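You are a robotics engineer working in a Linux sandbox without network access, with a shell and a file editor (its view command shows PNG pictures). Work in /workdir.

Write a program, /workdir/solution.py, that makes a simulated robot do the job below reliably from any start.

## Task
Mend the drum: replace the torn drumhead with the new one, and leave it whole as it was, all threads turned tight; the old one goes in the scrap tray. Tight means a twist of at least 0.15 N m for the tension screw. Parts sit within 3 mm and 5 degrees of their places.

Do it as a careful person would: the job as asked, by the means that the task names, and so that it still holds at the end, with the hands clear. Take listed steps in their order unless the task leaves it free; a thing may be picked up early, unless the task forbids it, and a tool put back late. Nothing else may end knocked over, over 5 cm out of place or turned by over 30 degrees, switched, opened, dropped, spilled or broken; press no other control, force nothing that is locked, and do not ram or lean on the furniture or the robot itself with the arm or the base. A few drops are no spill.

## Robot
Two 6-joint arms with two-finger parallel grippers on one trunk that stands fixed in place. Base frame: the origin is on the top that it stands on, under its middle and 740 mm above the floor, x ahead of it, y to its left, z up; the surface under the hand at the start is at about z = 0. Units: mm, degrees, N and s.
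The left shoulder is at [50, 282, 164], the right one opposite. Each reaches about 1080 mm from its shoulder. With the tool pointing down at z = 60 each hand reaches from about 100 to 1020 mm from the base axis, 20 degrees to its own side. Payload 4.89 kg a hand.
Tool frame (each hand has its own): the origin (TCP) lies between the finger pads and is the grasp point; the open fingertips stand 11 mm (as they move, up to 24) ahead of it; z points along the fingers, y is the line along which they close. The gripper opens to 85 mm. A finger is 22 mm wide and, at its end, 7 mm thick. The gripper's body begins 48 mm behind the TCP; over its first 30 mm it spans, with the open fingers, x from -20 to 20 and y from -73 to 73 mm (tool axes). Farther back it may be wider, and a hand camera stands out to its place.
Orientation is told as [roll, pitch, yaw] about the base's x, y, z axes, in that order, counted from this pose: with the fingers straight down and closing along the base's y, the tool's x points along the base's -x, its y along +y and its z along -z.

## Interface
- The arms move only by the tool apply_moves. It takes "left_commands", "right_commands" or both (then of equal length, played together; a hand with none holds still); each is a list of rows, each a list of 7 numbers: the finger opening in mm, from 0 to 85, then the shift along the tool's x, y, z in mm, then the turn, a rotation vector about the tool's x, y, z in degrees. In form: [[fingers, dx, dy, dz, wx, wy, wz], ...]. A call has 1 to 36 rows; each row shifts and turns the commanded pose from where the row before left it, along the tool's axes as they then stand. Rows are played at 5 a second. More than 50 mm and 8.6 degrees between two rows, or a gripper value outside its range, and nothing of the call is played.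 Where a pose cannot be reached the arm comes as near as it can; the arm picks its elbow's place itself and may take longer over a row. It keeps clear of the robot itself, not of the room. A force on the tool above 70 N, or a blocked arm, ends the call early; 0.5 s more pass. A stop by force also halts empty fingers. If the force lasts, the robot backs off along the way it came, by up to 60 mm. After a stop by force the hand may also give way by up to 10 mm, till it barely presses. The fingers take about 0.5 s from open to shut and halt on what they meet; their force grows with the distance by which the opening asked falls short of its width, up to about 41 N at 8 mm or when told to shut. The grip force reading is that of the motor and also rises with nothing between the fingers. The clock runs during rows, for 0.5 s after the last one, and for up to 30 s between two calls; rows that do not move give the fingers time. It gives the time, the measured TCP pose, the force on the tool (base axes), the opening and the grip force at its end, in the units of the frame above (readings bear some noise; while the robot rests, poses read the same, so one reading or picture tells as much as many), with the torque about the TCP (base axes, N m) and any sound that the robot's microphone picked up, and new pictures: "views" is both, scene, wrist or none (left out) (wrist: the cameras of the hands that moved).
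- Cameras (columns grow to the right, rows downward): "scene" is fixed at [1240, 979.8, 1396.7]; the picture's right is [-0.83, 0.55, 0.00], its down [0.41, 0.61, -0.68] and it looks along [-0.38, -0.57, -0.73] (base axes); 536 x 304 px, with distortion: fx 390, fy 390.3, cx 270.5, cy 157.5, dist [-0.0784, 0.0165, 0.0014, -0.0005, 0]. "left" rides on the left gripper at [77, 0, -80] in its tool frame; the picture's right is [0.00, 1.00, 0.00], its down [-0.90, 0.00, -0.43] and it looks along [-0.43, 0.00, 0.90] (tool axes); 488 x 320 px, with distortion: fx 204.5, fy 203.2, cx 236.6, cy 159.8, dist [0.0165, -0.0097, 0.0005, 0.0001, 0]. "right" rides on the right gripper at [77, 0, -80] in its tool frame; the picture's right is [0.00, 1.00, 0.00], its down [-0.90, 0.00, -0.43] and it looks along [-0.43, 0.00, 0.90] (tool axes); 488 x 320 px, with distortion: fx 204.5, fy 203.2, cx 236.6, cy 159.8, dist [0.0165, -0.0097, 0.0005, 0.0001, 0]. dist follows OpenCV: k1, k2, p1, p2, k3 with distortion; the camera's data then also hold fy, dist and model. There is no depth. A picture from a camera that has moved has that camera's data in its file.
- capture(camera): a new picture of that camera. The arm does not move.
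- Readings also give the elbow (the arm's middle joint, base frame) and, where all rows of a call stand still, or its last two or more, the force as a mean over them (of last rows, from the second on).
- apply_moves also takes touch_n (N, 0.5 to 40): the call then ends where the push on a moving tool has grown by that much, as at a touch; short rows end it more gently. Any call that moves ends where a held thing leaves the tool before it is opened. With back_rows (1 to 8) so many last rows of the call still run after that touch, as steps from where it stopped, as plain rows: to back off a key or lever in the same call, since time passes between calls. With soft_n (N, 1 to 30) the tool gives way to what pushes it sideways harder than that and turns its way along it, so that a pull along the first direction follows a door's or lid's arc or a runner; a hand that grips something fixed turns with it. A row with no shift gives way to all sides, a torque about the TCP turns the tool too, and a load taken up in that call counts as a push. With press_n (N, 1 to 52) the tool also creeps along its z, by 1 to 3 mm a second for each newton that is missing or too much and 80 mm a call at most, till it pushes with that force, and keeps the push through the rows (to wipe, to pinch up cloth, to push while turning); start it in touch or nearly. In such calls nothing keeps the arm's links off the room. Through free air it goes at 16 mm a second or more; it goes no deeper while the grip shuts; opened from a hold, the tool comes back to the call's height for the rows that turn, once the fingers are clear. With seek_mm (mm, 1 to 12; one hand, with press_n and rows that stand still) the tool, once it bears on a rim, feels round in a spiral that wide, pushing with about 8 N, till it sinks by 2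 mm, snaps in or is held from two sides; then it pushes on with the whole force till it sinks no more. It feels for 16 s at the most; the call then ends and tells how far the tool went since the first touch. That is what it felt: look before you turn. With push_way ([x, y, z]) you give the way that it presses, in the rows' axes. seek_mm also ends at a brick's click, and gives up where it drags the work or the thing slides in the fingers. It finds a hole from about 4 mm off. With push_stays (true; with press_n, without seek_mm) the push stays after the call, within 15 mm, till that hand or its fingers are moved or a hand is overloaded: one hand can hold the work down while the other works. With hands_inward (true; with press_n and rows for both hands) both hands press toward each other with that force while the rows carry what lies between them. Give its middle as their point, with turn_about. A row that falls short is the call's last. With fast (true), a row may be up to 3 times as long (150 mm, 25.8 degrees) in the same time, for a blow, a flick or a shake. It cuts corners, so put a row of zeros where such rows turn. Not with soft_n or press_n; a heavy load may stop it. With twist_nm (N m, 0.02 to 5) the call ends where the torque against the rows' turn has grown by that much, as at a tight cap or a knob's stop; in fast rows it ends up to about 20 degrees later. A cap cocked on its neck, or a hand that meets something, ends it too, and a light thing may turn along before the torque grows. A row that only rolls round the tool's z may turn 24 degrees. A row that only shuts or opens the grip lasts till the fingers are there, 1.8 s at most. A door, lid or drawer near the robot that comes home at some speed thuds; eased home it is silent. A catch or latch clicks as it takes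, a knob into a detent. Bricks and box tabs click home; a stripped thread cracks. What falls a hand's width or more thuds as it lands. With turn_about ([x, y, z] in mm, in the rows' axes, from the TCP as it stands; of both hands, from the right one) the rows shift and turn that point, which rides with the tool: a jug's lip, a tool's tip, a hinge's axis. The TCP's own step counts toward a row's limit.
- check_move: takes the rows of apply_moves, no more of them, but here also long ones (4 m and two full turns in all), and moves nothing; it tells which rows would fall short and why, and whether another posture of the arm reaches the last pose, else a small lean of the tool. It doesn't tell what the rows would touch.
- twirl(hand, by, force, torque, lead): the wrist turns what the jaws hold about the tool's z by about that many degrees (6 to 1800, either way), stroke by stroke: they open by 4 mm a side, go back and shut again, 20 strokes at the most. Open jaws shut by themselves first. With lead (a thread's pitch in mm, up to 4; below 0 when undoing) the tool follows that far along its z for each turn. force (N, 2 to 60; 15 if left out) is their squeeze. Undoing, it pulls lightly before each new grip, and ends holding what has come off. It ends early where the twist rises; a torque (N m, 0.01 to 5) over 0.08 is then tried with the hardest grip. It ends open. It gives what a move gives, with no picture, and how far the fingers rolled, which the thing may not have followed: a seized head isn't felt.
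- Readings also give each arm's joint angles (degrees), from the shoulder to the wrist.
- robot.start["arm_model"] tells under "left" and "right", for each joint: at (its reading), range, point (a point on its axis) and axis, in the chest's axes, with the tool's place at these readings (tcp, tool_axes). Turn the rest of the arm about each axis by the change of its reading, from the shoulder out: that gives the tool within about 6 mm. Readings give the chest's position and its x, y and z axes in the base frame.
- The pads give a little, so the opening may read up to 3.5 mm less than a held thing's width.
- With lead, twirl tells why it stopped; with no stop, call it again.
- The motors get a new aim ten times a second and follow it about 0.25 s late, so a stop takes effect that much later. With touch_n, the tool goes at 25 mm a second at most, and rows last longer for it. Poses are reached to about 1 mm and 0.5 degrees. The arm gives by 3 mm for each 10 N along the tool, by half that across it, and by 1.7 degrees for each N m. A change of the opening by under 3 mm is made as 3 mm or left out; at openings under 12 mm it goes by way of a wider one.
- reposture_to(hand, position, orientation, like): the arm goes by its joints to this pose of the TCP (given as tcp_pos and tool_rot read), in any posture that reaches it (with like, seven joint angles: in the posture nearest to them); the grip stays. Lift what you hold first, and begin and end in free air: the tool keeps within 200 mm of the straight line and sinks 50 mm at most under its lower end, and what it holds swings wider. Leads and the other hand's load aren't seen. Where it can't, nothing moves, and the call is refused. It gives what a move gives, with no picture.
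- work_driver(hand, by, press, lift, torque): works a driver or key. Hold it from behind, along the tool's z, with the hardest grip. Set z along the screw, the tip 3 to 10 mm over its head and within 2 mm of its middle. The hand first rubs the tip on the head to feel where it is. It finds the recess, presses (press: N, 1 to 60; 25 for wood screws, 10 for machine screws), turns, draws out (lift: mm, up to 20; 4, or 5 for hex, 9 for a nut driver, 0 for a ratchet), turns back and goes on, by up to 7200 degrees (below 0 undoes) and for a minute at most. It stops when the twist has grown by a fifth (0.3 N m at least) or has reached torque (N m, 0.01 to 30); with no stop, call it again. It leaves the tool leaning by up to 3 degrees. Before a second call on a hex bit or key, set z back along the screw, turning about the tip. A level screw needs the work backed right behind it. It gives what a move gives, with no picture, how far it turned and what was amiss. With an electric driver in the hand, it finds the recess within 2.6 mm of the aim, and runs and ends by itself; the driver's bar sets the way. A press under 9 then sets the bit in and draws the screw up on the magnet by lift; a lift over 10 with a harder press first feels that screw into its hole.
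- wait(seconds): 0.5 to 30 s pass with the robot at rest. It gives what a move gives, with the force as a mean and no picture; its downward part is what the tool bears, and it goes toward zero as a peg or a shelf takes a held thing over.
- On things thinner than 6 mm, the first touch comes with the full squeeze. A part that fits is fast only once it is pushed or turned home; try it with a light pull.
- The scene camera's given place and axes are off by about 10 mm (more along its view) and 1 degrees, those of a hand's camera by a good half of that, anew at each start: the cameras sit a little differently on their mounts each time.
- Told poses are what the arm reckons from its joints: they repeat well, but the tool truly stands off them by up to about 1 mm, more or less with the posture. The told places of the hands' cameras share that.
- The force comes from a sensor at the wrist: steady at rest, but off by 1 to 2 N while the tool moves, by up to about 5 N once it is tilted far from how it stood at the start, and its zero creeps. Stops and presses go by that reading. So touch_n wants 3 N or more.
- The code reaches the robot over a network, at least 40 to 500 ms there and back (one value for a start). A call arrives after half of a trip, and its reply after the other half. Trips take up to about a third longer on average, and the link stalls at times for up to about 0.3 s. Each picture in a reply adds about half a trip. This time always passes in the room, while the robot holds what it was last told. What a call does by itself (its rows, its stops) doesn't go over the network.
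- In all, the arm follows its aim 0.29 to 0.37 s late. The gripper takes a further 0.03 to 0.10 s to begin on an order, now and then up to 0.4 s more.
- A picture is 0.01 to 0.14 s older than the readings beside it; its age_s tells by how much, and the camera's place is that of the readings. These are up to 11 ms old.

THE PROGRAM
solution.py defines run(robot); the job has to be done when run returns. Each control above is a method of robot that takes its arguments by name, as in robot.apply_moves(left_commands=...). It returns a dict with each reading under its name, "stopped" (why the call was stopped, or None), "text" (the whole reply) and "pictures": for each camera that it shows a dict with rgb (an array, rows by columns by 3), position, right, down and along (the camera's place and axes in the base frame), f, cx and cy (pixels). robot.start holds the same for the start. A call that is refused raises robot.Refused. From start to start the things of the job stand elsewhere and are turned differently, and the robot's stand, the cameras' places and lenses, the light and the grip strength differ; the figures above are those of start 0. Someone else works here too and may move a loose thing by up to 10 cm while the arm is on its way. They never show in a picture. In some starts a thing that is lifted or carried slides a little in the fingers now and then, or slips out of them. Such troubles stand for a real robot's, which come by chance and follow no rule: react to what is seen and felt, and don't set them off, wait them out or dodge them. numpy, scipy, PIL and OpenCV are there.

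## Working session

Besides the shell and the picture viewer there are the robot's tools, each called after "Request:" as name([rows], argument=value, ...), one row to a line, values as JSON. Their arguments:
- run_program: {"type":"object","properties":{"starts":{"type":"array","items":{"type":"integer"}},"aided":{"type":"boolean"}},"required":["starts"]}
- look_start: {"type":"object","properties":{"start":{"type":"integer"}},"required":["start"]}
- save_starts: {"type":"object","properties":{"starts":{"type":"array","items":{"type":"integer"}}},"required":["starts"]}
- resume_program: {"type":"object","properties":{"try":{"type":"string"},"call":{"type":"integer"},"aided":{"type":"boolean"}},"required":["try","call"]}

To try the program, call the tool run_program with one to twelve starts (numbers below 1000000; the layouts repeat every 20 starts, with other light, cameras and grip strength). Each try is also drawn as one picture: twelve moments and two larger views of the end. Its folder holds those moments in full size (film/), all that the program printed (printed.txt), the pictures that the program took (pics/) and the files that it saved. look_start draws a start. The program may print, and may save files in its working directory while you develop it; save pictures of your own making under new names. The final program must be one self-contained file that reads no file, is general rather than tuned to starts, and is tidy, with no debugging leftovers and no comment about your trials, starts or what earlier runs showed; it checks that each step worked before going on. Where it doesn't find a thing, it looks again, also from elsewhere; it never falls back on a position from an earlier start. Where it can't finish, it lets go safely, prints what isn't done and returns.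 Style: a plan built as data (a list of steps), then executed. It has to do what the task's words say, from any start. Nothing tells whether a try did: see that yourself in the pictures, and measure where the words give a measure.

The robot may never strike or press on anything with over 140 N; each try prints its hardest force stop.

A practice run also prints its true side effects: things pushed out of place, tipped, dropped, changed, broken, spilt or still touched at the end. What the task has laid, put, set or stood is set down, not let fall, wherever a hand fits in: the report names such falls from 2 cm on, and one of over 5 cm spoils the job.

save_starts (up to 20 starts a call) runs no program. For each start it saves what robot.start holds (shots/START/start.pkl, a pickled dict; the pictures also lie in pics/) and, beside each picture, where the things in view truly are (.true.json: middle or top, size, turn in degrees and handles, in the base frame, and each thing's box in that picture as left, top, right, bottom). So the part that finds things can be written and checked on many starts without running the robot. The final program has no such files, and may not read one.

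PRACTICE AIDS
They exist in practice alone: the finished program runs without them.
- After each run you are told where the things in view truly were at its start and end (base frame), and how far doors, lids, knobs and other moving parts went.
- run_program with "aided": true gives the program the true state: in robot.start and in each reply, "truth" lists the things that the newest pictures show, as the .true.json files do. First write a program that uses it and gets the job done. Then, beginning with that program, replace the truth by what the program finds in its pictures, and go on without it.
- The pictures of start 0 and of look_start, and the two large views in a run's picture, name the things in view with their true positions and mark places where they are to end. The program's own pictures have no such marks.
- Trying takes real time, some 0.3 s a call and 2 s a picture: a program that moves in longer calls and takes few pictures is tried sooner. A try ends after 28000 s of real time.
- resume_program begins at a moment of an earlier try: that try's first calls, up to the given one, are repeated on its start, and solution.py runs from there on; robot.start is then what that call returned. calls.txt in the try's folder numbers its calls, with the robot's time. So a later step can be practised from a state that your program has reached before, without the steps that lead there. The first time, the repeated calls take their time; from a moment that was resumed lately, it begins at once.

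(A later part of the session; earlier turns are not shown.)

View /workdir/runs/052_start538/film.png

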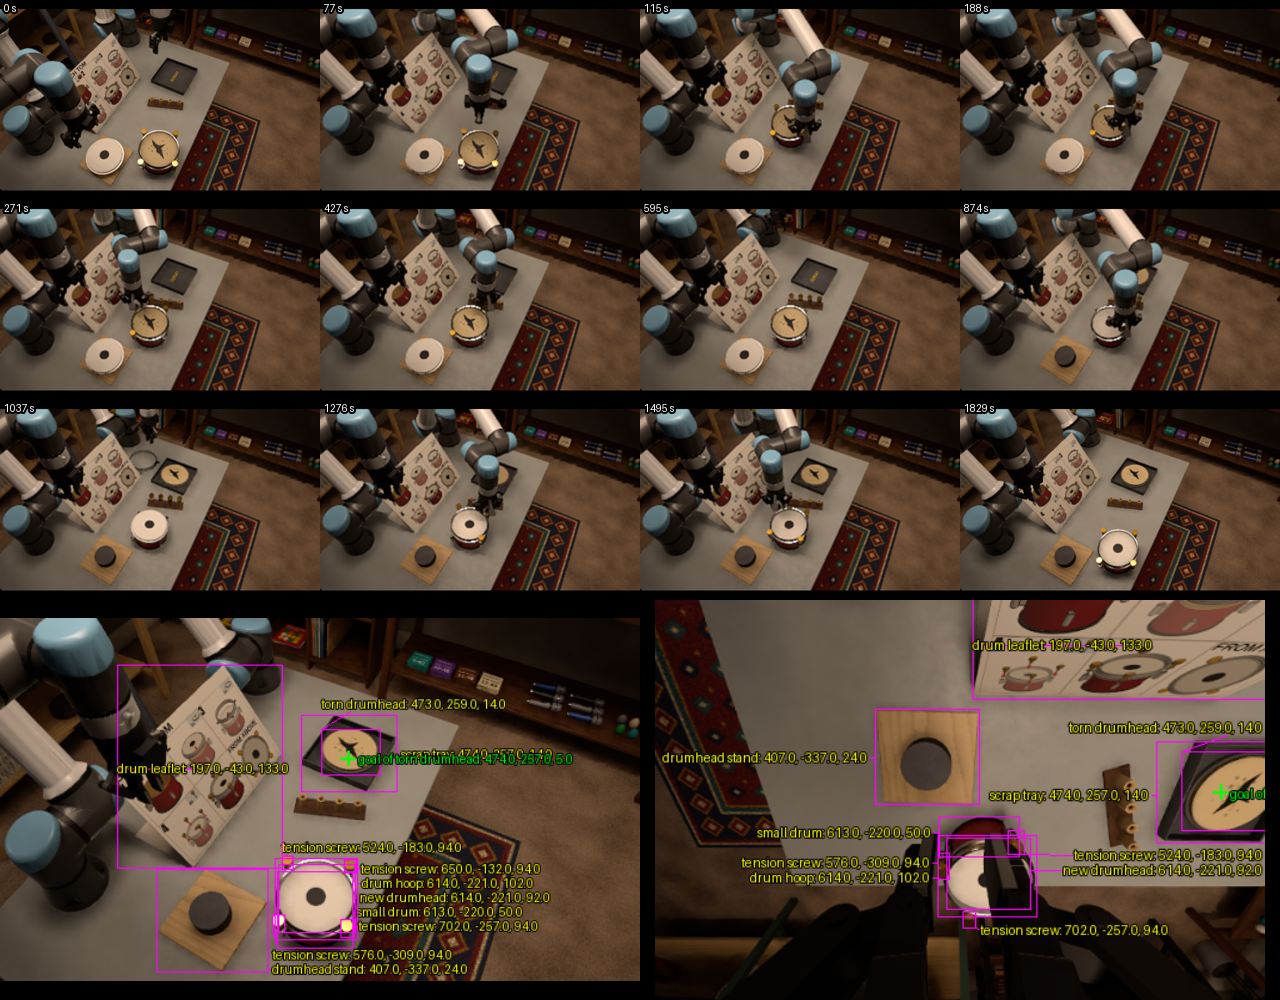

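```bash
cd /workdir && cat src/b_plan.py src/c_vision.py
```

```text
# ---------------------------------------------------------------- keeping the arms clear

LEAFLET_PLATES = (((96, 0, 0), (-54, 0, 265), 210), ((-88, 0, 0), (-25, 0, 212), 128), ((96, 0, 0), (-96, 0, 0), 210))
HEAD_RADIUS = 85.0
PAD_HALF = 11.0
FINGERTIP = 23.3
CLASP_OPENING = 22.0
CARRY_HEIGHT, APPROACH_HEIGHT = 135.0, 178.0
UPPER_ARM, LOWER_ARM, HAND, BUT_FINGERS = slice(0, 37), slice(37, -18), slice(-18, None), slice(0, -3)


def limbs(arm, p, opening=85.0):
    """The arm at a pose as a row of balls (x, y, z, radius), or None where it does not reach."""
    rot = axes(p)
    tcp, along = p[:3], rot[:, 2]
    wrist = tcp - 242 * along
    if apart(wrist, arm.base) < 200 or abs(p[5] - arm.mid_yaw(wrist)) > 168:
        return None
    ahead = heading(arm.mid_yaw(wrist))
    inward = arm.side * np.cross(UP, ahead)
    link = arm.side * np.cross(along, inward)
    link /= np.linalg.norm(link)
    span = wrist - 100 * link - 134 * inward - arm.base
    reach = np.linalg.norm(span)
    if not 150 < reach < 805:
        return None
    rise = np.arctan2(span[2], span @ ahead) + np.arccos((425**2 + reach**2 - 392**2) / (850 * reach))
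    upper = np.cos(rise) * ahead + np.sin(rise) * UP
    base, elbow, hand = arm.base, arm.base + 425 * upper, arm.base + span
    parts = [
        (base + 98 * inward, base + 168 * inward, 62, 3),
        (base + 166 * inward, base + 166 * inward + 300 * upper, 40, 13),
        (base + 138 * inward, base + 138 * inward + 400 * upper, 53, 21),
        (elbow + 27 * inward, elbow + 147 * inward, 55, 4),
        (elbow + 7 * inward, hand + 7 * inward, 40, 14),
        (hand - 13 * inward, hand + 127 * inward, 42, 6),
        (wrist - 110 * link, wrist + 10 * link, 42, 6),
        (wrist - 20 * along, tcp - 90 * along, 45, 8),
        (tcp + rot @ [45, 0, -85], tcp + rot @ [77, 0, -85], 25, 3),
        (tcp + rot @ [0, -45, -55], tcp + rot @ [0, 45, -55], 22, 4),
        (tcp + rot @ [0, -opening / 2, 5], tcp + rot @ [0, opening / 2, 5], 14, 3),
    ]
    body = np.vstack([np.linspace([*a, radius], [*b, radius], count) for a, b, radius, count in parts])
    return body if room_between(body[UPPER_ARM], body[HAND]) > 10 else None


def off_leaflet(points, leaflet):
    """How far points are from the leaflet's board, its prop and its base."""
    local = (points - at(leaflet, 0)) @ turned([0, 0, leaflet[2]])
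    gaps = []
    for foot, top, half_width in LEAFLET_PLATES:
        d, slope = local - foot, np.subtract(top, foot)
        nearest = np.clip(d @ slope / (slope @ slope), 0, 1)[:, None] * slope
        nearest[:, 1] = np.clip(d[:, 1], -half_width, half_width)
        gaps.append(np.linalg.norm(d - nearest, axis=1))
    return np.min(gaps, axis=0)


def room_by_leaflet(body, places):
    return float((off_leaflet(body[:, :3], places["leaflet"]) - body[:, 3]).min())


def room_around(body, places):
    """The least gap between an arm and the leaflet, the drum or the top of the lower things."""
    if body is None:
        return -100.0
    sideways = np.linalg.norm(body[:, :2] - places["drum"][:2], axis=1) - 104
    off_drum = np.hypot(np.maximum(sideways, 0), np.maximum(body[:, 2] - 100, 0)) - body[:, 3]
    aloft = body[:, 2] - body[:, 3]
    return min(room_by_leaflet(body, places), off_drum[BUT_FINGERS].min(), aloft[LOWER_ARM].min() - 75)


def room_between(a, b):
    if a is None or b is None:
        return -100.0
    return float((np.linalg.norm(a[:, None, :3] - b[:, :3], axis=2) - a[:, 3:] - b[:, 3]).min())


def room_for_hand(p, opening, edges):
    """The least gap between a hand and the things that stand on the table, given by points of their top edges."""
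    local = (np.concatenate([edges * [1, 1, share] for share in np.linspace(0.2, 1, 9)]) - p[:3]) @ axes(p)
    behind = FINGERTIP - local[:, 2]
    half_x = np.interp(behind, (35, 60, 85), (PAD_HALF, 20, 40))
    half_y = np.interp(behind, (15, 35, 43, 90), (opening / 2 + 7, opening / 2 + 15, opening / 2 + 32, 70))
    fingers = np.max([np.abs(local[:, 0]) - half_x, np.abs(local[:, 1]) - half_y, -behind], axis=0)
    camera = np.linalg.norm(local - [70, 0, -85], axis=1) - 32
    return float(np.minimum(fingers, camera).min(initial=100.0))


def clasp_pose(arm, middle, rim_z, line, slant, gap=0.0):
    """The pose in which the side of a hand's fingers meets a drumhead's rim.

    The left hand stands in the direction `line` from the head's middle and the right one opposite.
    A slant is (roll about that line, lean away from the head, the tool's yaw from that line).
    """
    roll, lean, twist = slant
    out = -arm.side * heading(line)
    rot = turned(roll * heading(line)) @ turned(lean * np.cross(UP, out)) @ axes(pose([0, 0, 0], line + twist))
    height = rim_z + (1.0 if lean > 0 else 8.0 if lean < 0 else 4.5)
    overlap = (4.0 if lean > 0 else 6.5 if lean < 0 else 3.0) + 18 * abs(np.sin(np.radians(roll)))
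    touch = at(middle, height) + (np.sqrt(HEAD_RADIUS**2 - PAD_HALF**2) + gap) * out
    point = touch - rot @ [-np.sign(out @ rot[:, 0]) * PAD_HALF, 0, FINGERTIP - overlap]
    return pose_from(point, rot, line + twist)


def plan_clasp(arms, places, source, target, slants, squarely=None):
    """Choose how two hands carry a drumhead between two points (x, y, height of its rim).

    Gives the line through the hands at the source and at the target, and each hand's slant. With
    `squarely`, the line at the target lies at that angle or at a right angle to it.
    """
    lines = np.arange(0.0, 241.0, 7.5) + (squarely or 0) % 7.5
    shares = np.linspace(0, 1, 4)
    stations = [(at(source, APPROACH_HEIGHT), 8.0), (source, 8.0),
                *((at(source + share * (target - source), CARRY_HEIGHT), 0.0) for share in shares),
                (target, 5.0), (at(target, APPROACH_HEIGHT), 8.0)]
    room = np.full((len(stations), len(lines), len(slants), len(slants)), -100.0)
    for (i, (point, gap)), (j, angle) in itertools.product(enumerate(stations), enumerate(lines)):
        bodies = [[limbs(arm, clasp_pose(arm, point, point[2], angle, slant, gap), CLASP_OPENING) for slant in slants]
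                  for arm in arms]
        left, right = ([room_around(body, places) for body in row] for row in bodies)
        for a, b in np.argwhere(np.minimum.outer(left, right) > -5):
            room[i, j, a, b] = min(left[a], right[b], room_between(bodies[0][a], bodies[1][b]) - 5, 20.0)
    effort = np.abs(np.array(slants)[:, :2]) @ [0.12, 0.1]
    effort = np.add.outer(effort, effort)
    options = []
    for first, last in itertools.product(range(len(lines)), repeat=2):
        if squarely is None or abs(wrap(lines[last] - squarely, 90)) < 1:
            along = np.round(first + np.r_[0, 0, shares, 1, 1] * (last - first)).astype(int)
            least = room[range(len(stations)), along].min(axis=0)
            a, b = np.unravel_index(np.argmax(least - effort), least.shape)
            merit = least[a, b] - effort[a, b] - 0.1 * abs(last - first) - 3 * (lines[first] > 150)
            options.append((merit, least[a, b], lines[first], lines[last], slants[a], slants[b]))
    _, least, first, last, *chosen = max(options)
    if least < -3:
        raise Trouble("the hands have no room to carry the drumhead")
    return first, last, dict(zip(arms, chosen))


# ---------------------------------------------------------------- seeing

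FINGER_ROW = 178


class Shape:
    """The edges of a thing as points with their directions, and the round walls that hide some.

    A wall is the middle of its foot, its axis, its radius and its height.
    """

    def __init__(self, points=(), tangents=(), walls=(), period=0.0):
        self.points = np.reshape(points, (-1, 3)).astype(float)
        self.tangents = np.reshape(tangents, (-1, 3)).astype(float)
        self.walls = np.reshape(walls, (-1, 8)).astype(float)
        self.period = period

    def __add__(self, other):
        return Shape(np.vstack([self.points, other.points]), np.vstack([self.tangents, other.tangents]),
                     np.vstack([self.walls, other.walls]), max(self.period, other.period))

    def put(self, place, lift=0.0, tilt=LEVEL):
        rot, shift = turned([*tilt, 0]) @ turned([0, 0, place[2]]), at(place, lift)
        walls = np.hstack([self.walls[:, :3] @ rot.T + shift, self.walls[:, 3:6] @ rot.T, self.walls[:, 6:]])
        return Shape(self.points @ rot.T + shift, self.tangents @ rot.T, walls, self.period)

    def repeating(self, period):
        return Shape(self.points, self.tangents, self.walls, period)


def ring(radius, z, count=None):
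    angles = np.linspace(0, 360, count or int(np.clip(1.3 * radius, 16, 64)), endpoint=False)
    return Shape(z * UP + radius * heading(angles), heading(angles + 90))


def wall(radius, low, high):
    return Shape(walls=[0, 0, low, *UP, radius, high - low])


def line(a, b, step=8.0):
    a, b = np.array(a, float), np.array(b, float)
    length = np.linalg.norm(b - a)
    share = np.linspace(2.5 / length, 1 - 2.5 / length, int(length / step) + 2)[:, None]
    return Shape(a + share * (b - a), np.tile((b - a) / length, (len(share), 1)))


def oblong(half_x, half_y, z):
    corners = [(half_x * i, half_y * j, z) for i, j in ((1, 1), (-1, 1), (-1, -1), (1, -1))]
    return sum((line(corners[k - 1], corners[k]) for k in range(4)), Shape())


class View:
    """One picture of a hand's camera. `mount` corrects the camera's told place and axes."""

    def __init__(self, picture, mount):
        self.picture, self.mount = picture, mount
        self.rgb = cv2.GaussianBlur(picture["rgb"].astype(np.float32), (0, 0), 0.7)
        self.slopes = [cv2.Sobel(self.rgb, cv2.CV_32F, *d, scale=1 / 8) for d in ((1, 0), (0, 1))]
        self.faint = 1.5 + 0.03 * float(np.median(self.rgb[:FINGER_ROW]))
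        self.blind, self.walls = np.zeros(self.rgb.shape[:2], np.uint8), Shape().walls

    def camera(self, mount=None):
        mount = self.mount if mount is None else mount
        told = np.array([self.picture[k] for k in ("right", "down", "along")], float)
        return np.array(self.picture["position"], float) + mount[:3] @ told, turned(mount[3:]) @ told

    def project(self, points, mount=None):
        """Pixels of points in the base frame; far outside the picture for what the lens does not take in."""
        position, rot = self.camera(mount)
        local = (points - position) @ rot.T
        x, y = np.moveaxis(local[..., :2] / np.maximum(local[..., 2:], 1e-3), -1, 0)
        r2 = np.minimum(x * x + y * y, 2.5)
        k1, k2, p1, p2, k3 = self.picture.get("dist", np.zeros(5))
        radial = 1 + r2 * (k1 + r2 * (k2 + r2 * k3))
        u = x * radial + 2 * p1 * x * y + p2 * (r2 + 2 * x * x)
        v = y * radial + 2 * p2 * x * y + p1 * (r2 + 2 * y * y)
        pixels = np.stack([self.picture["f"] * u + self.picture["cx"],
                           self.picture.get("fy", self.picture["f"]) * v + self.picture["cy"]], axis=-1)
        return np.where(r2[..., None] < 2.5, pixels, -1e3)

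    def covers(self, pixels, margin=3):
        u, v = pixels[..., 0], pixels[..., 1]
        inside = (u > margin) & (u < self.rgb.shape[1] - 1 - margin) & (v > margin) & (v < FINGER_ROW)
        return inside & (self.blind[(inside * v + 0.5).astype(int), (inside * u + 0.5).astype(int)] == 0)

    def outline(self, clouds):
        """Which pixels lie within the outline of one of some clouds of points."""
        mask = np.zeros_like(self.blind)
        for pixels in map(self.project, clouds):
            pixels = np.round(pixels[pixels[:, 0] > -1e3]).astype(np.int32)
            if len(pixels):
                cv2.fillConvexPoly(mask, cv2.convexHull(pixels), 1)
        return mask

    def behind(self, scene):
        """This picture, knowing of the walls in a scene that hide other things."""
        view = View(self.picture, self.mount)
        view.walls = scene.walls
        return view

    def without(self, scene, clouds):
        """This picture, blind to the edges of a scene and to all within some clouds of points."""
        view = self.behind(scene)
        ends = np.stack([self.project(scene.points + by * scene.tangents) for by in (-5, 5)], axis=1)
        ends = np.round(ends[view.unhidden(scene.points) & (ends > -1e3).all(axis=(1, 2))]).astype(np.int32)
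        view.blind = cv2.polylines(self.outline(clouds), list(ends), False, 1, 3)
        view.slopes = [slope * (view.blind == 0)[..., None] for slope in self.slopes]
        return view

    def unhidden(self, points, walls=()):
        """Which points are not behind a wall."""
        ray = self.camera()[0] - points
        ray /= np.linalg.norm(ray, axis=-1, keepdims=True)
        free = np.ones(points.shape[:-1], bool)
        for foot, axis, (radius, height) in (np.split(row, [3, 6]) for row in (*self.walls, *walls)):
            d = points - foot
            z, climb = d @ axis, ray @ axis
            a, b = np.maximum(1 - climb**2, 1e-9), (d * ray).sum(-1) - z * climb
            square = b * b - a * ((d * d).sum(-1) - z * z - radius**2)
            for sign in (-1, 1):
                far = (-b + sign * np.sqrt(np.maximum(square, 0))) / a
                free &= ~((square > 0) & (far > 0.55) & (np.abs(z + far * climb - height / 2) < height / 2))
        return free

    def sees(self, shape):
        return self.unhidden(shape.points, shape.walls) & self.covers(self.project(shape.points))

    def edges(self, shape, chosen):
        """How strongly the picture changes across and along the shape's edges, in units of a faint edge."""
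        pixels = self.project(shape.points[chosen])
        along = self.project(shape.points[chosen] + shape.tangents[chosen]) - pixels
        along /= np.maximum(np.linalg.norm(along, axis=1, keepdims=True), 1e-6)
        gx, gy = (cv2.remap(s, pixels[None].astype(np.float32), None, cv2.INTER_CUBIC)[0] for s in self.slopes)
        across = ((gx * along[:, 1:] - gy * along[:, :1]) ** 2).mean(1)
        lengthwise = ((gx * along[:, :1] + gy * along[:, 1:]) ** 2).mean(1)
        return across / self.faint**2, lengthwise / self.faint**2

    def from_above(self, xs, ys, z):
        """The picture as if it showed the plane at height z, and which part of that plane it covers."""
        pixels = self.project(np.stack(np.broadcast_arrays(xs[:, None], ys[None], float(z)), axis=-1))
        flat = cv2.remap(self.rgb, pixels.astype(np.float32), None, cv2.INTER_LINEAR, borderMode=cv2.BORDER_REPLICATE)
        return flat, self.covers(pixels)


def guesses(view, shape, near, reach, count=4):
    """The places within reach of a given one at which a shape's edges fit a picture best."""
    cell = 2.5 if reach < 200 else 3.5
    span = np.linalg.norm(shape.points[:, :2], axis=1).max()
    pad = int(span / cell) + 2
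    xs, ys = (np.arange(a - reach - pad * cell, a + reach + pad * cell, cell) for a in near[:2])
    fields = {}
    for z in set(shape.points[:, 2]):
        flat, covered = view.from_above(xs, ys, z)
        gx, gy = (cv2.Sobel(flat, cv2.CV_32F, *d, scale=1 / 8) for d in ((0, 1), (1, 0)))
        xx, yy, xy = (gx * gx).mean(2), (gy * gy).mean(2), (gx * gy).mean(2)
        weight = covered / (xx + yy + view.faint**2)
        fields[z] = ((yy - xx) * weight).astype(np.float32), (-2 * xy * weight).astype(np.float32), covered
    size = len(xs) - 2 * pad, len(ys) - 2 * pad
    best, best_yaw = np.zeros(size), np.zeros(size)
    for yaw in near[2] - shape.period / 2 + np.arange(0, max(shape.period, 1), np.degrees(1.6 * cell / span)):
        spun = shape.put([0, 0, yaw])
        doubled = 2 * np.arctan2(spun.tangents[:, 1], spun.tangents[:, 0])
        total, seen = np.zeros(size, np.float32), np.zeros(size, np.float32)
        for (i, j), z, angle in zip(np.round(spun.points[:, :2] / cell).astype(int) + pad, shape.points[:, 2], doubled):
            cosine, sine, covered = (f[i:i + size[0], j:j + size[1]] for f in fields[z])
            total += float(np.cos(angle)) * cosine + float(np.sin(angle)) * sine
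            seen += covered
        score = total / np.maximum(seen, 0.7 * len(doubled))
        best_yaw[score > best] = yaw
        best = np.maximum(best, score)
    peaks = np.argwhere((best == ndimage.maximum_filter(best, 9)) & (best > 0.1))
    peaks = sorted(peaks, key=lambda ij: -best[tuple(ij)])[:count]
    return [np.array([xs[i + pad], ys[j + pad], best_yaw[i, j]]) for i, j in peaks]


def edge_forms(view, points):
    """For each point of the room a matrix F: a line through it in the direction t runs along an edge by t F t."""
    gx, gy = view.slopes
    weight = 1 / ((gx * gx + gy * gy).mean(2) + view.faint**2)
    pixels = view.project(points).astype(np.float32)
    seen = view.covers(pixels) & view.unhidden(points)
    cosine, sine = (cv2.remap(cv2.GaussianBlur(field.mean(2) * weight, (0, 0), 1.5), pixels, None, cv2.INTER_LINEAR)
                    * seen for field in (gy * gy - gx * gx, -2 * gx * gy))
    position, rot = view.camera()
    local = (points - position) @ rot.T
    right, down = (np.moveaxis(rot[i] - local[..., i:i + 1] / local[..., 2:] * rot[2], -1, 0) for i in range(2))
    return right[:, None] * (cosine * right + sine * down) + down[:, None] * (sine * right - cosine * down)


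def buried(points, walls, depth):
    """Which points lie deeper than that in the table, or within or under upright walls."""
    inside = points[..., 2] < -depth
    for x, y, z, *_, radius, height in walls:
        within = np.hypot(points[..., 0] - x, points[..., 1] - y) < radius - depth
        inside |= within & (points[..., 2] < z + height - depth)
    return inside


def lying_guesses(views, rings, near, count=12):
    """The ways (place, lift, tilt) in which large rings fit several pictures best, at any height and tilt."""
    cell, pad, size = 6.0, 16, (51, 51, 22)
    corner = at(near, 0) - cell * (np.array([size[0] // 2, size[1] // 2, 0]) + pad)
    grid = corner + cell * np.stack(np.indices(np.add(size, 2 * pad)), axis=-1)
    forms = sum(edge_forms(view, grid.reshape(len(grid), -1, 3)) for view in views).reshape(3, 3, *grid.shape[:3])
    forms[:, :, buried(grid, views[0].walls, cell)] = -len(views) * np.eye(3)[..., None]
    upper = np.triu_indices(3)
    forms = forms[upper].astype(np.float32)
    tilts = [slope * heading(way)[:2] for slope in range(0, 91, 7)
             for way in np.linspace(0, 360, 1 + int(50 * np.sin(np.radians(slope))), endpoint=False)]
    found = []
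    for tilt in tilts:
        spun, score = rings.put([0, 0, 0], 0, tilt), np.zeros(size, np.float32)
        for (i, j, k), tangent in zip(np.round(spun.points / cell).astype(int) + pad, spun.tangents):
            for weight, form in zip((np.outer(tangent, tangent) * (2 - np.eye(3)))[upper].tolist(), forms):
                score += weight * form[i:i + size[0], j:j + size[1], k:k + size[2]]
        found.append((score.max(), grid[tuple(np.add(np.unravel_index(score.argmax(), size), pad))], tilt))
    found.sort(key=lambda guess: -guess[0])
    return [(at(point, 0), point[2], tilt) for _, point, tilt in found[:count]]


def match(views, shape, place, lift=0.0, tilt=LEVEL):
    """How well a shape at a place agrees with pictures (0 to 1), and the share of it that they cover."""
    placed = shape.put(place, lift, tilt)
    scores, covered = [], np.zeros(len(shape.points), bool)
    for view in views:
        chosen = view.sees(placed)
        covered |= view.covers(view.project(placed.points))
        if chosen.any():
            across, lengthwise = view.edges(placed, chosen)
            scores.append((across - lengthwise) / (across + lengthwise + 1))
    return (float(np.concatenate(scores).mean()) if scores else 0.0), float(covered.mean())


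def refine(views, shape, place, lift=0.0, tilt=LEVEL, free_lift=False, free_tilt=False):
    """Slide a shape onto the edges in the pictures. Gives its place, its lift and its tilt."""
    state = np.array([*place, lift, *tilt], float)
    free = [0, 1] + [2] * (shape.period > 0) + [3] * free_lift + [4, 5] * free_tilt
    swing = np.degrees(1 / np.linalg.norm(shape.points[:, :2], axis=1).max())
    unit = np.array([1.0, 1.0, swing, 2.0, 2 * swing, 2 * swing])[free]
    for reach in (4.0, 4.0) * free_tilt + (2.0, 0.6):
        chosen = [(view, view.sees(shape.put(state, state[3], state[4:]))) for view in views]
        chosen = [(view, mask) for view, mask in chosen if mask.any()]

        def misfit(change):
            trial = state.copy()
            trial[free] += change * unit
            placed = shape.put(trial, trial[3], trial[4:])
            return -sum(np.log1p(view.edges(placed, mask)[0]).sum() for view, mask in chosen)

        corners = reach * np.vstack([np.zeros(len(free)), np.eye(len(free))])
        options = dict(initial_simplex=corners, xatol=0.03, fatol=1.0, maxfev=100 * max(len(free), 3))
        state[free] += optimize.minimize(misfit, corners[0], method="Nelder-Mead", options=options).x * unit
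    return state[:3], state[3], state[4:]


def merit(fit):
    return fit[0] * min(fit[1] / 0.6, 1.0)


def best_lie(views, shape, starts):
    """Slide a shape onto the edges from several starts (place, lift, tilt). Gives the best agreement, and that lie."""
    def agreement(lie):
        return merit(match(views, shape, *lie)) - buried(shape.put(*lie).points, views[0].walls, 3.0).mean()

    lie = max((refine(views, shape, *start, True, True) for start in starts), key=agreement)
    return agreement(lie), lie


def search(view, shape, near, reach, lift=0.0):
    """The best fit of a shape in a picture within reach of a place: (agreement, share covered, place)."""
    found = [(0.0, 0.0, near)]
    for guess in guesses(view, shape.put([0, 0, 0], lift), near, reach):
        place = refine([view], shape, guess, lift)[0]
        found.append((*match([view], shape, place, lift), place))
    return max(found, key=merit)


def pinpoint(view, shape, near, lift=0.0):
    """The best fit of a small shape within a few mm of a point: (agreement, place)."""
    places = [refine([view], shape, at(near, 0) + offset, lift)[0] for offset in ROUND_ABOUT]
    return max(((np.prod(match([view], shape, place, lift)), place) for place in places), key=BY_SCORE)


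def calibrate(views, marks, starts):
    """Find how a camera sits on its mount. Gives the typical miss in pixels.

    A mark is (shape, height); starts[v, m] is about where picture v shows mark m.
    """
    mount, heights = views[0].mount, np.array([z for _, z in marks], float)
    for loss in ("soft_l1", "soft_l1", "cauchy"):
        seen = []
        for (v, m), start in starts.items():
            shape, z = marks[m]
            if match([views[v]], shape, start, z)[1] == 1:
                place = refine([views[v]], shape, start, z)[0]
                if match([views[v]], shape, place, z)[0] > 0.5:
                    seen.append((v, m, place, views[v].project(at(place, z))))
        spots = np.array([np.median([place[:2] for _, m, place, _ in seen if m == mark] or [(0, 0)], axis=0)
                          for mark in range(len(marks))])

        def errors(x):
            points = np.c_[x[6:].reshape(-1, 2), heights]
            pixels = [view.project(points, x[:6]) for view in views]
            return np.concatenate([pixels[v][m] - pixel for v, m, _, pixel in seen] + [x[:3] / 30, x[3:6] / 3])

        solution = optimize.least_squares(errors, np.r_[mount, spots.ravel()], loss=loss, f_scale=0.3, max_nfev=40)
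        mount[:], spots = solution.x[:6], solution.x[6:].reshape(-1, 2)
        starts = {(v, m): at(spots[m], 0) for v in range(len(views)) for _, m, _, _ in seen}
    return float(np.median(np.abs(solution.fun))) if len(seen) >= 14 else np.inf
```

```bash
cd /workdir && cat src/d_shapes.py src/e_bench.py
```

```text
# ---------------------------------------------------------------- what the things look like

LUGS = 96.0 * heading(90.0 * np.arange(4))
HOLES = np.array([[x, 0.0, 0.0] for x in (-70.0, -23.3, 23.3, 70.0)])
HOOP_WALL = 82.0
SCREW_LENGTH = 67.0
SCREW_TOP, LOOSE_TOP, PARKED_TOP = 127.0, 133.5, 75.0
TUBE_TOP, LUG_TOP, EAR_TOP, TRAY_TOP = 45.0, 72.0, 97.0, 27.0
RIM_ON_DRUM, RIM_ON_STAND, RIM_IN_TRAY, HOOP_ON_DRUM, SKIN = 83.0, 31.0, 5.0, 92.0, 19.0


def several(shape, spots, lift=0.0):
    return sum((shape.put(at(point, 0), lift) for point in spots), Shape())


SCREW = ring(12, 0, count=24) + wall(12, -14, 0)
ROUND_SCREW = ring(15, 1) + ring(15, -15) + ring(9, -32)
ROUND_TUBE = ring(12, TUBE_TOP) + ring(12, 3)
TUBE = ring(3.9, 0, count=12) + ring(10.25, 0, count=20)
EAR = ring(8.7, 5, count=20) + ring(4.6, 5, count=12)
LUG = ring(4.7, 0, count=16) + ring(7.6, 0, count=20)
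LUG_TOPS = several(LUG, LUGS, LUG_TOP)
TIP_END = np.linspace(110, 250, 9)
TIP = (Shape(2.4 * heading(TIP_END) + 2 * UP, heading(TIP_END + 90))
       + line((0, 2.4, 0), (0, 2.4, 20), 3) + line((0, -2.4, 0), (0, -2.4, 20), 3))
SCREW_OUTLINE = (((-7, 4, 0), (-7, 14, 0)), ((-8, 12.2, 0), (8, 12.2, 0)), ((7, 5, 0), (7, 14, 0)),
                 ((6, 5.5, -3), (24, 5.5, -3)), ((22, 2.4, -6), (43, 2.4, -6)), ((40, 2.4, -10), (60, 2.4, -10)))
LYING_SCREW = sum((line(*np.multiply(ends, [1, side, 1]), 3) for ends in SCREW_OUTLINE for side in (1, -1)),
                  Shape(period=360))
UPENDED_SCREW = ring(12.2, 7, count=24) + ring(12.2, -7, count=24) + ring(5.5, 23, count=12) + wall(12, -7, 7)
STANDING_SCREW = ring(12, 7, count=24) + wall(11.5, -7, 7)
DOT = ring(20.5, SKIN, count=48)
HEAD = ring(78.5, SKIN - 1) + ring(85, 6) + wall(78, 0, SKIN - 1) + wall(84.5, 0, 6)
SHELL = ring(76, 100) + ring(70, 100) + wall(75, 0, 100)
HOOP_RINGS = ring(84.3, 21) + ring(80, 21) + wall(84, 0, 21)
HOOP = (HOOP_RINGS + several(EAR, LUGS)).repeating(90)
BAND = sum((ring(radius, z, count=36) for radius in (80, 84.3) for z in (0, 21)), wall(HOOP_WALL, 0, 21))
LOOSE_HOOP = (BAND + several(EAR, LUGS)).repeating(90)
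UPTURNED_HOOP = (BAND + several(EAR, LUGS, 16)).repeating(90)
LARGE_RINGS = ring(HOOP_WALL, 0, count=20) + ring(HOOP_WALL, 21, count=20).put([0, 0, 9])
PLATE = oblong(95.3, 25.3, 3).repeating(180)
POST = ring(44, RIM_ON_STAND + SKIN)
TRAY = oblong(102.3, 102.3, TRAY_TOP).repeating(90)
LEAFLET_FOOT = line((96, -210, 2), (96, 210, 2))
LEAFLET = LEAFLET_FOOT + line((97, 210, 2), (1, 210, 170), 4) + line((97, -210, 2), (1, -210, 170), 4)
ROUND_LEAFLET = sum((oblong(96 - 11 * n, 214, 33 * n).put([-7 * n, 0, 0]) for n in range(9)), Shape())
MARKS = {
    "drum": [(SCREW, SCREW_TOP, lug) for lug in LUGS],
    "stand": [(TUBE, TUBE_TOP, hole) for hole in HOLES],
    "new head": [(DOT.put([0, 0, 0], -SKIN), RIM_ON_STAND + SKIN, np.zeros(3))],
}


def find_leaflet(views):
    """The place of the leaflet that stands between the arms: first lines that may be its foot, then its sides."""
    def agreement(place, shape=LEAFLET):
        return np.prod(match(views, shape, place))

    y = np.mean([view.picture["position"][1] for view in views]) / 2
    grid = np.array([[(x, y, yaw) for x in np.arange(130.0, 280.0, 2)] for yaw in np.arange(-8.0, 8.1)])
    scores = np.array([[agreement(place, LEAFLET_FOOT) for place in row] for row in grid])
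    peaks = scores == ndimage.maximum_filter(scores, 3)
    places = []
    for foot in grid[peaks][np.argsort(-scores[peaks])[:5]]:
        place = max((foot + shift * heading(foot[2] + 90) for shift in np.arange(-400, 400, 2)), key=agreement)
        places.append(refine(views, LEAFLET.repeating(360), place)[0])
    return max(places, key=agreement)


def which_lies(views, shapes, start):
    """Which of some large round shapes lies near a start (place, lift, tilt): (agreement, shape, its lie)."""
    place, lift, tilt = refine(views, BAND, *start, True, True)
    turns = itertools.product(shapes, (at(place, yaw) for yaw in range(-45, 45, 3)))
    shape, place = max(turns, key=lambda turn: match(views, *turn, lift, tilt))
    lie = refine(views, shape, place, lift, tilt, True, True)
    return match(views, shape, *lie)[0], shape, lie


def screw_head(view, near, top, within):
    """The middle of an upright screw's head close to a point, or None if the picture shows none."""
    agreement, place = pinpoint(view, SCREW, near, top)
    return place if agreement > 0.6 and apart(place, near) < within else None


def screw_in_hole(view, hole, top, bare, lift):
    """Whether a picture shows a screw's head over a hole rather than the bare hole."""
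    agreement, place = pinpoint(view, SCREW, hole, top)
    return agreement > max(0.55, pinpoint(view, bare, hole, lift)[0]) and apart(place, hole) < 7


def fallen_screw(views, shape, brass):
    """How a screw in some posture has its head at a spot of brass: (agreement, head, direction, posture)."""
    def agreement(lie):
        return match(views, shape, *lie)[0] * (np.linalg.norm(at(*lie) - at(brass, z)) < reach + 10)

    z, reach = (brass[2] + 45, 25) if shape is STANDING_SCREW else (brass[2] + 4, 12)
    starts = [at(brass + offset, yaw) for offset in ROUND_ABOUT[:7] for yaw in np.arange(0, max(shape.period, 1), 3)]
    starts = sorted(starts, key=lambda start: -agreement((start, z)))[:8]
    starts += [start for view in views for start in guesses(view, shape.put([0, 0, 0], z), at(brass, 0), reach)]
    place, lift = max((refine(views, shape, start, z, free_lift=True)[:2] for start in starts), key=agreement)
    return agreement((place, lift)), at(place, max(lift, brass[2] - 3)), place[2], shape


def brass_in(view, known):
    """Which pixels of a picture show brass, leaving out those round things given as clouds of points."""
    rgb = view.rgb[:FINGER_ROW] + 3
    coolness = rgb[..., 2] / rgb[..., 0]
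    on_table = (coolness > np.percentile(coolness, 60)) & (coolness < np.percentile(coolness, 90))
    grey = np.median((rgb / rgb[..., 1:2])[on_table], axis=0)
    hue, saturation, value = np.moveaxis(cv2.cvtColor(rgb / grey, cv2.COLOR_RGB2HSV), -1, 0)
    gleam = (hue > 52) & (hue < 110) & (saturation > 0.15) & (value > 200)
    brass = gleam | (hue > 30) & (hue < 70) & (saturation > 0.5)
    return (brass & (view.outline(known)[:FINGER_ROW] == 0)).astype(np.float32)


def brass_spots(views, floors, known):
    """Where two pictures or more show brass on the table or on a round floor (place, radius, height), best first."""
    grid = np.stack(np.meshgrid(np.arange(60.0, 740.0, 3), np.arange(-620.0, 620.0, 3), 10.0), axis=-1)[:, :, 0]
    for place, radius, height in floors:
        grid[np.linalg.norm(grid[..., :2] - place[:2], axis=-1) < radius, 2] += height
    shares = [cv2.remap(brass_in(view, known), view.project(grid).astype(np.float32), None, cv2.INTER_LINEAR)
              for view in views]
    second, best = np.sort(ndimage.gaussian_filter(shares, (0, 2.5, 2.5)), axis=0)[-2:]
    score = second * (1 + best)
    peaks = (score == ndimage.maximum_filter(score, 15)) & (second > 0.08)
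    return grid[peaks][np.argsort(-score[peaks])]


def gaps_on_table(point, places):
    """How far a point of the table is from each thing's footprint, the arms' feet and the table's edges."""
    def box(place, half_x, half_y):
        local = np.abs(turned([0, 0, -place[2]]) @ at(point[:2] - place[:2], 0))[:2] - [half_x, half_y]
        return np.linalg.norm(np.maximum(local, 0)) + min(local.max(), 0)

    return {
        "drum": apart(point, places["drum"]) - 104,
        "new head": apart(point, places["new head"]) - 127,
        "stand": box(places["stand"], 95, 25),
        "tray": box(places["tray"], 103, 103),
        "leaflet": box(places["leaflet"], 96, 210),
        "arms": apart([point[0], abs(point[1])], [60, 420]) - 100,
        "edges": min(720 - point[0], 590 - abs(point[1] - places["leaflet"][1])),
    }


# ---------------------------------------------------------------- getting about and looking

TRAVEL_HEIGHT, LOAD_HEIGHT = 230.0, 138.0
CAMERA_OUT, CAMERA_UP = 77.0, 80.0
GUARD = 5.0
LOAD_MARGIN = 35.0
DETOURS = ((80, 0), (0, -80), (60, 80), (80, -80), (150, 80), (150, 180))
AGREES = {"drum": 0.48, "new head": 0.65, "stand": 0.5, "tray": 0.62, "hoop": 0.48, "old head": 0.5,
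          "loose head": 0.55, "fallen screw": 0.44}


class Bench(Rig):
    """The robot together with what it has seen of the table."""

    def __init__(self, robot):
        super().__init__(robot)
        self.places = {}
        self.mounts = {arm: np.zeros(6) for arm in self.arms}

    def room(self, arm, p, load=None, other_at=None):
        """The least gap that an arm at a pose and its load (points in the tool's axes) leave to anything."""
        other = self.other(arm)
        body, beside = limbs(arm, p), limbs(other, other.home if other_at is None else other_at)
        gaps = [room_around(body, self.places), room_between(body, beside)]
        if load is not None and body is not None:
            carried = np.c_[p[:3] + load @ axes(p).T, np.full(len(load), LOAD_MARGIN)]
            gaps += [off_leaflet(carried[:, :3], self.places["leaflet"]).min() - 15,
                     room_between(carried, beside), room_between(carried, body[UPPER_ARM])]
        return min(gaps)

    def aloft(self, arm, p, load=None):
        """The pose at travelling height over a pose; a load is kept low. Room for the arm goes before either."""
        heights = TRAVEL_HEIGHT - np.array([0, 15, 30])
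        if load is not None:
            heights = LOAD_HEIGHT - (load @ axes(p)[2]).min() + np.array([0, 20, 40, 65])
        choices = [raised(p, max(p[2], height)) for height in heights]
        return max(choices, key=lambda choice: min(self.room(arm, choice, load), 12.0))

    def drawn_clear(self, arm, p, load):
        """The pose aloft over a pose, drawn aside if the load has too little room there."""
        above = self.aloft(arm, p, load)
        if self.room(arm, above, load) > 5:
            return above
        choices = [above + np.r_[far * heading(angle), 0, 0, 0] for far in (20, 45) for angle in range(0, 360, 45)]
        return max(choices, key=lambda choice: min(self.room(arm, choice, load), 8.0))

    def upright_room(self, arm, point, z):
        p = pose(at(point, z), arm.mid_yaw(point))
        return min(self.room(arm, p), self.room(arm, self.aloft(arm, p)))

    def nearest_hand(self, point):
        def ease(arm):
            return min(self.upright_room(arm, point, TRAVEL_HEIGHT), 20.0) - 0.01 * apart(point, arm.base)

        return max(self.arms, key=ease)

    def way(self, arm, start, end, load=None, other_at=None):
        """The corners of a clear way from above one pose to above another, or None."""
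        def room(*corners):
            poses = [p for a, b in zip(corners, corners[1:]) for p in between(a, b, 45.0, 20.0)]
            return min(self.room(arm, p, load, other_at) for p in poses)

        start, end = self.aloft(arm, start, load), self.aloft(arm, end, load)
        enough = min(15.0, room(start, start), room(end, end)) - 2
        middle = (start + end) / 2
        back, aside = heading(bearing(arm.base - middle[:3])), heading(bearing(end - start) + 90)
        detours = [rise * UP + pull * back for rise, pull in DETOURS]
        if load is not None:
            detours = [by * aside for by in (60, -60, 130, -130)] + detours
        ways = [[start, end]] + [[start, middle + np.r_[detour, 0, 0, 0], end] for detour in detours]
        outward = np.array([0, -60 * arm.side, 40, 0, 0, 0])
        ways += [[start, start + outward, end], [start, end + outward, end]]
        rooms = []
        for corners in ways:
            rooms.append(room(*corners))
            if rooms[-1] >= enough:
                break
        return ways[np.argmax(rooms)] if max(rooms) >= 0 else None

    def travel(self, arm, target, grip=None):
        """Take a hand up and across until it stands over a target, clear of all that is on the table."""
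        way = self.way(arm, arm.aim, target, arm.load, self.other(arm).aim)
        if way is None:
            raise Trouble(f"the {arm.name} arm has no clear way")
        if grip is not None and arm.aim[2] < way[0][2] - 1:
            arm.go(way[0])
        if not arm.go(*way, grip=grip):
            raise Trouble(f"the {arm.name} arm was stopped on its way")
        arm.trust_readings()

    def stow(self, arm):
        if np.abs(arm.aim - arm.home).max() > 20:
            self.travel(arm, arm.home)

    def approach(self, arm, target, grip=None):
        """Travel to a target and come down to it, stopping at any touch."""
        self.travel(arm, target, grip)
        if not arm.go(target, touch_n=GUARD):
            raise Trouble(f"the {arm.name} hand met something on its way down")
        arm.settle(target)

    def view(self, arm):
        return View(self.robot.capture(camera=arm.name)["pictures"][arm.name], self.mounts[arm])

    def look(self, arm, point, height, yaw=None, aside=0.0):
        """A picture from about that height with a point amid what the fingers leave free, or that far aside."""
        self.stow(self.other(arm))
        yaw = arm.aim[5] if yaw is None else yaw
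        ahead = CAMERA_OUT - (height + CAMERA_UP - point[2]) * np.tan(np.radians(10))
        back = bearing(arm.base - point)
        shifts = [np.zeros(3)] + [far * heading(back + angle) for far in (30, 70, 130) for angle in (0, 180, 90, -90)]
        choices = [(shift, 28) for shift in shifts[:9]] + [(shift, 12) for shift in shifts]
        for (shift, margin), turn in itertools.product(choices, (0, 45, -45, 90, -90, 135, -135, 180)):
            offset = turned([0, 0, yaw + turn]) @ [ahead, aside, 0] + shift
            viewpoint = arm.fit(pose(at(point, height) + offset, yaw + turn))
            clear = self.room(arm, viewpoint, arm.load) > 12
            clear = clear and room_by_leaflet(limbs(arm, viewpoint)[UPPER_ARM], self.places) > margin
            if clear and self.way(arm, arm.aim, viewpoint, arm.load):
                self.travel(arm, viewpoint)
                return self.view(arm)
        raise NoView(f"the {arm.name} hand cannot get a view")

    def find(self, arm, name, shape, yaw=None):
        """Measure where a thing is, looking from higher up and from other sides if need be. Gives the picture."""
        top = shape.points[:, 2].max()
        span = np.linalg.norm(shape.points[:, :2], axis=1).max()
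        yaw = arm.aim[5] if yaw is None else yaw
        misses = 0
        for _ in range(7):
            known = self.places[name]
            height = max(TRAVEL_HEIGHT, top + 2.4 * span - CAMERA_UP) + 120 * (misses % 2)
            view = self.look(arm, at(known, top), height, yaw + 70 * (misses // 2))
            fit = search(view, shape, known, 150)
            if merit(fit) < AGREES[name]:
                misses += 1
                continue
            self.places[name], misses = fit[2], 0
            if apart(fit[2], known) < 20 and view.picture["position"][2] < height + CAMERA_UP + 20:
                return view
        raise Trouble(f"the {name} was not found")

    def look_around(self, point, above):
        """Slanting pictures of a point from four sides."""
        arm = self.nearest_hand(point)
        yaws = arm.mid_yaw(point) + np.array([-135, -45, 45, 135])
        yaws = yaws if arm.aim[5] < yaws.mean() else yaws[::-1]
        return [self.look(arm, point, point[2] + above, yaw, 0.3 * above) for yaw in yaws]
```

```bash
cd /workdir && sed -i 's/\btrial\b/moved/g' src/c_vision.py && grep -n 'moved' src/c_vision.py && ./mk.sh && cmp final.py solution.py && awk 'length>120' solution.py | wc -l && (python -m pyflakes solution.py 2>&1 | head) ; cp -r src v/src_053 && grep -n -i 'open(\|pickle\|truth\|start [0-9]\|debug\|TODO' solution.py; md5sum solution.py
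```

```text
247:            moved = state.copy()
248:            moved[free] += change * unit
249:            placed = shape.put(moved, moved[3], moved[4:])
0
python3.13: No module named pyflakes
5e4e517ca981df73d07818bf7afaddbf  solution.py
```

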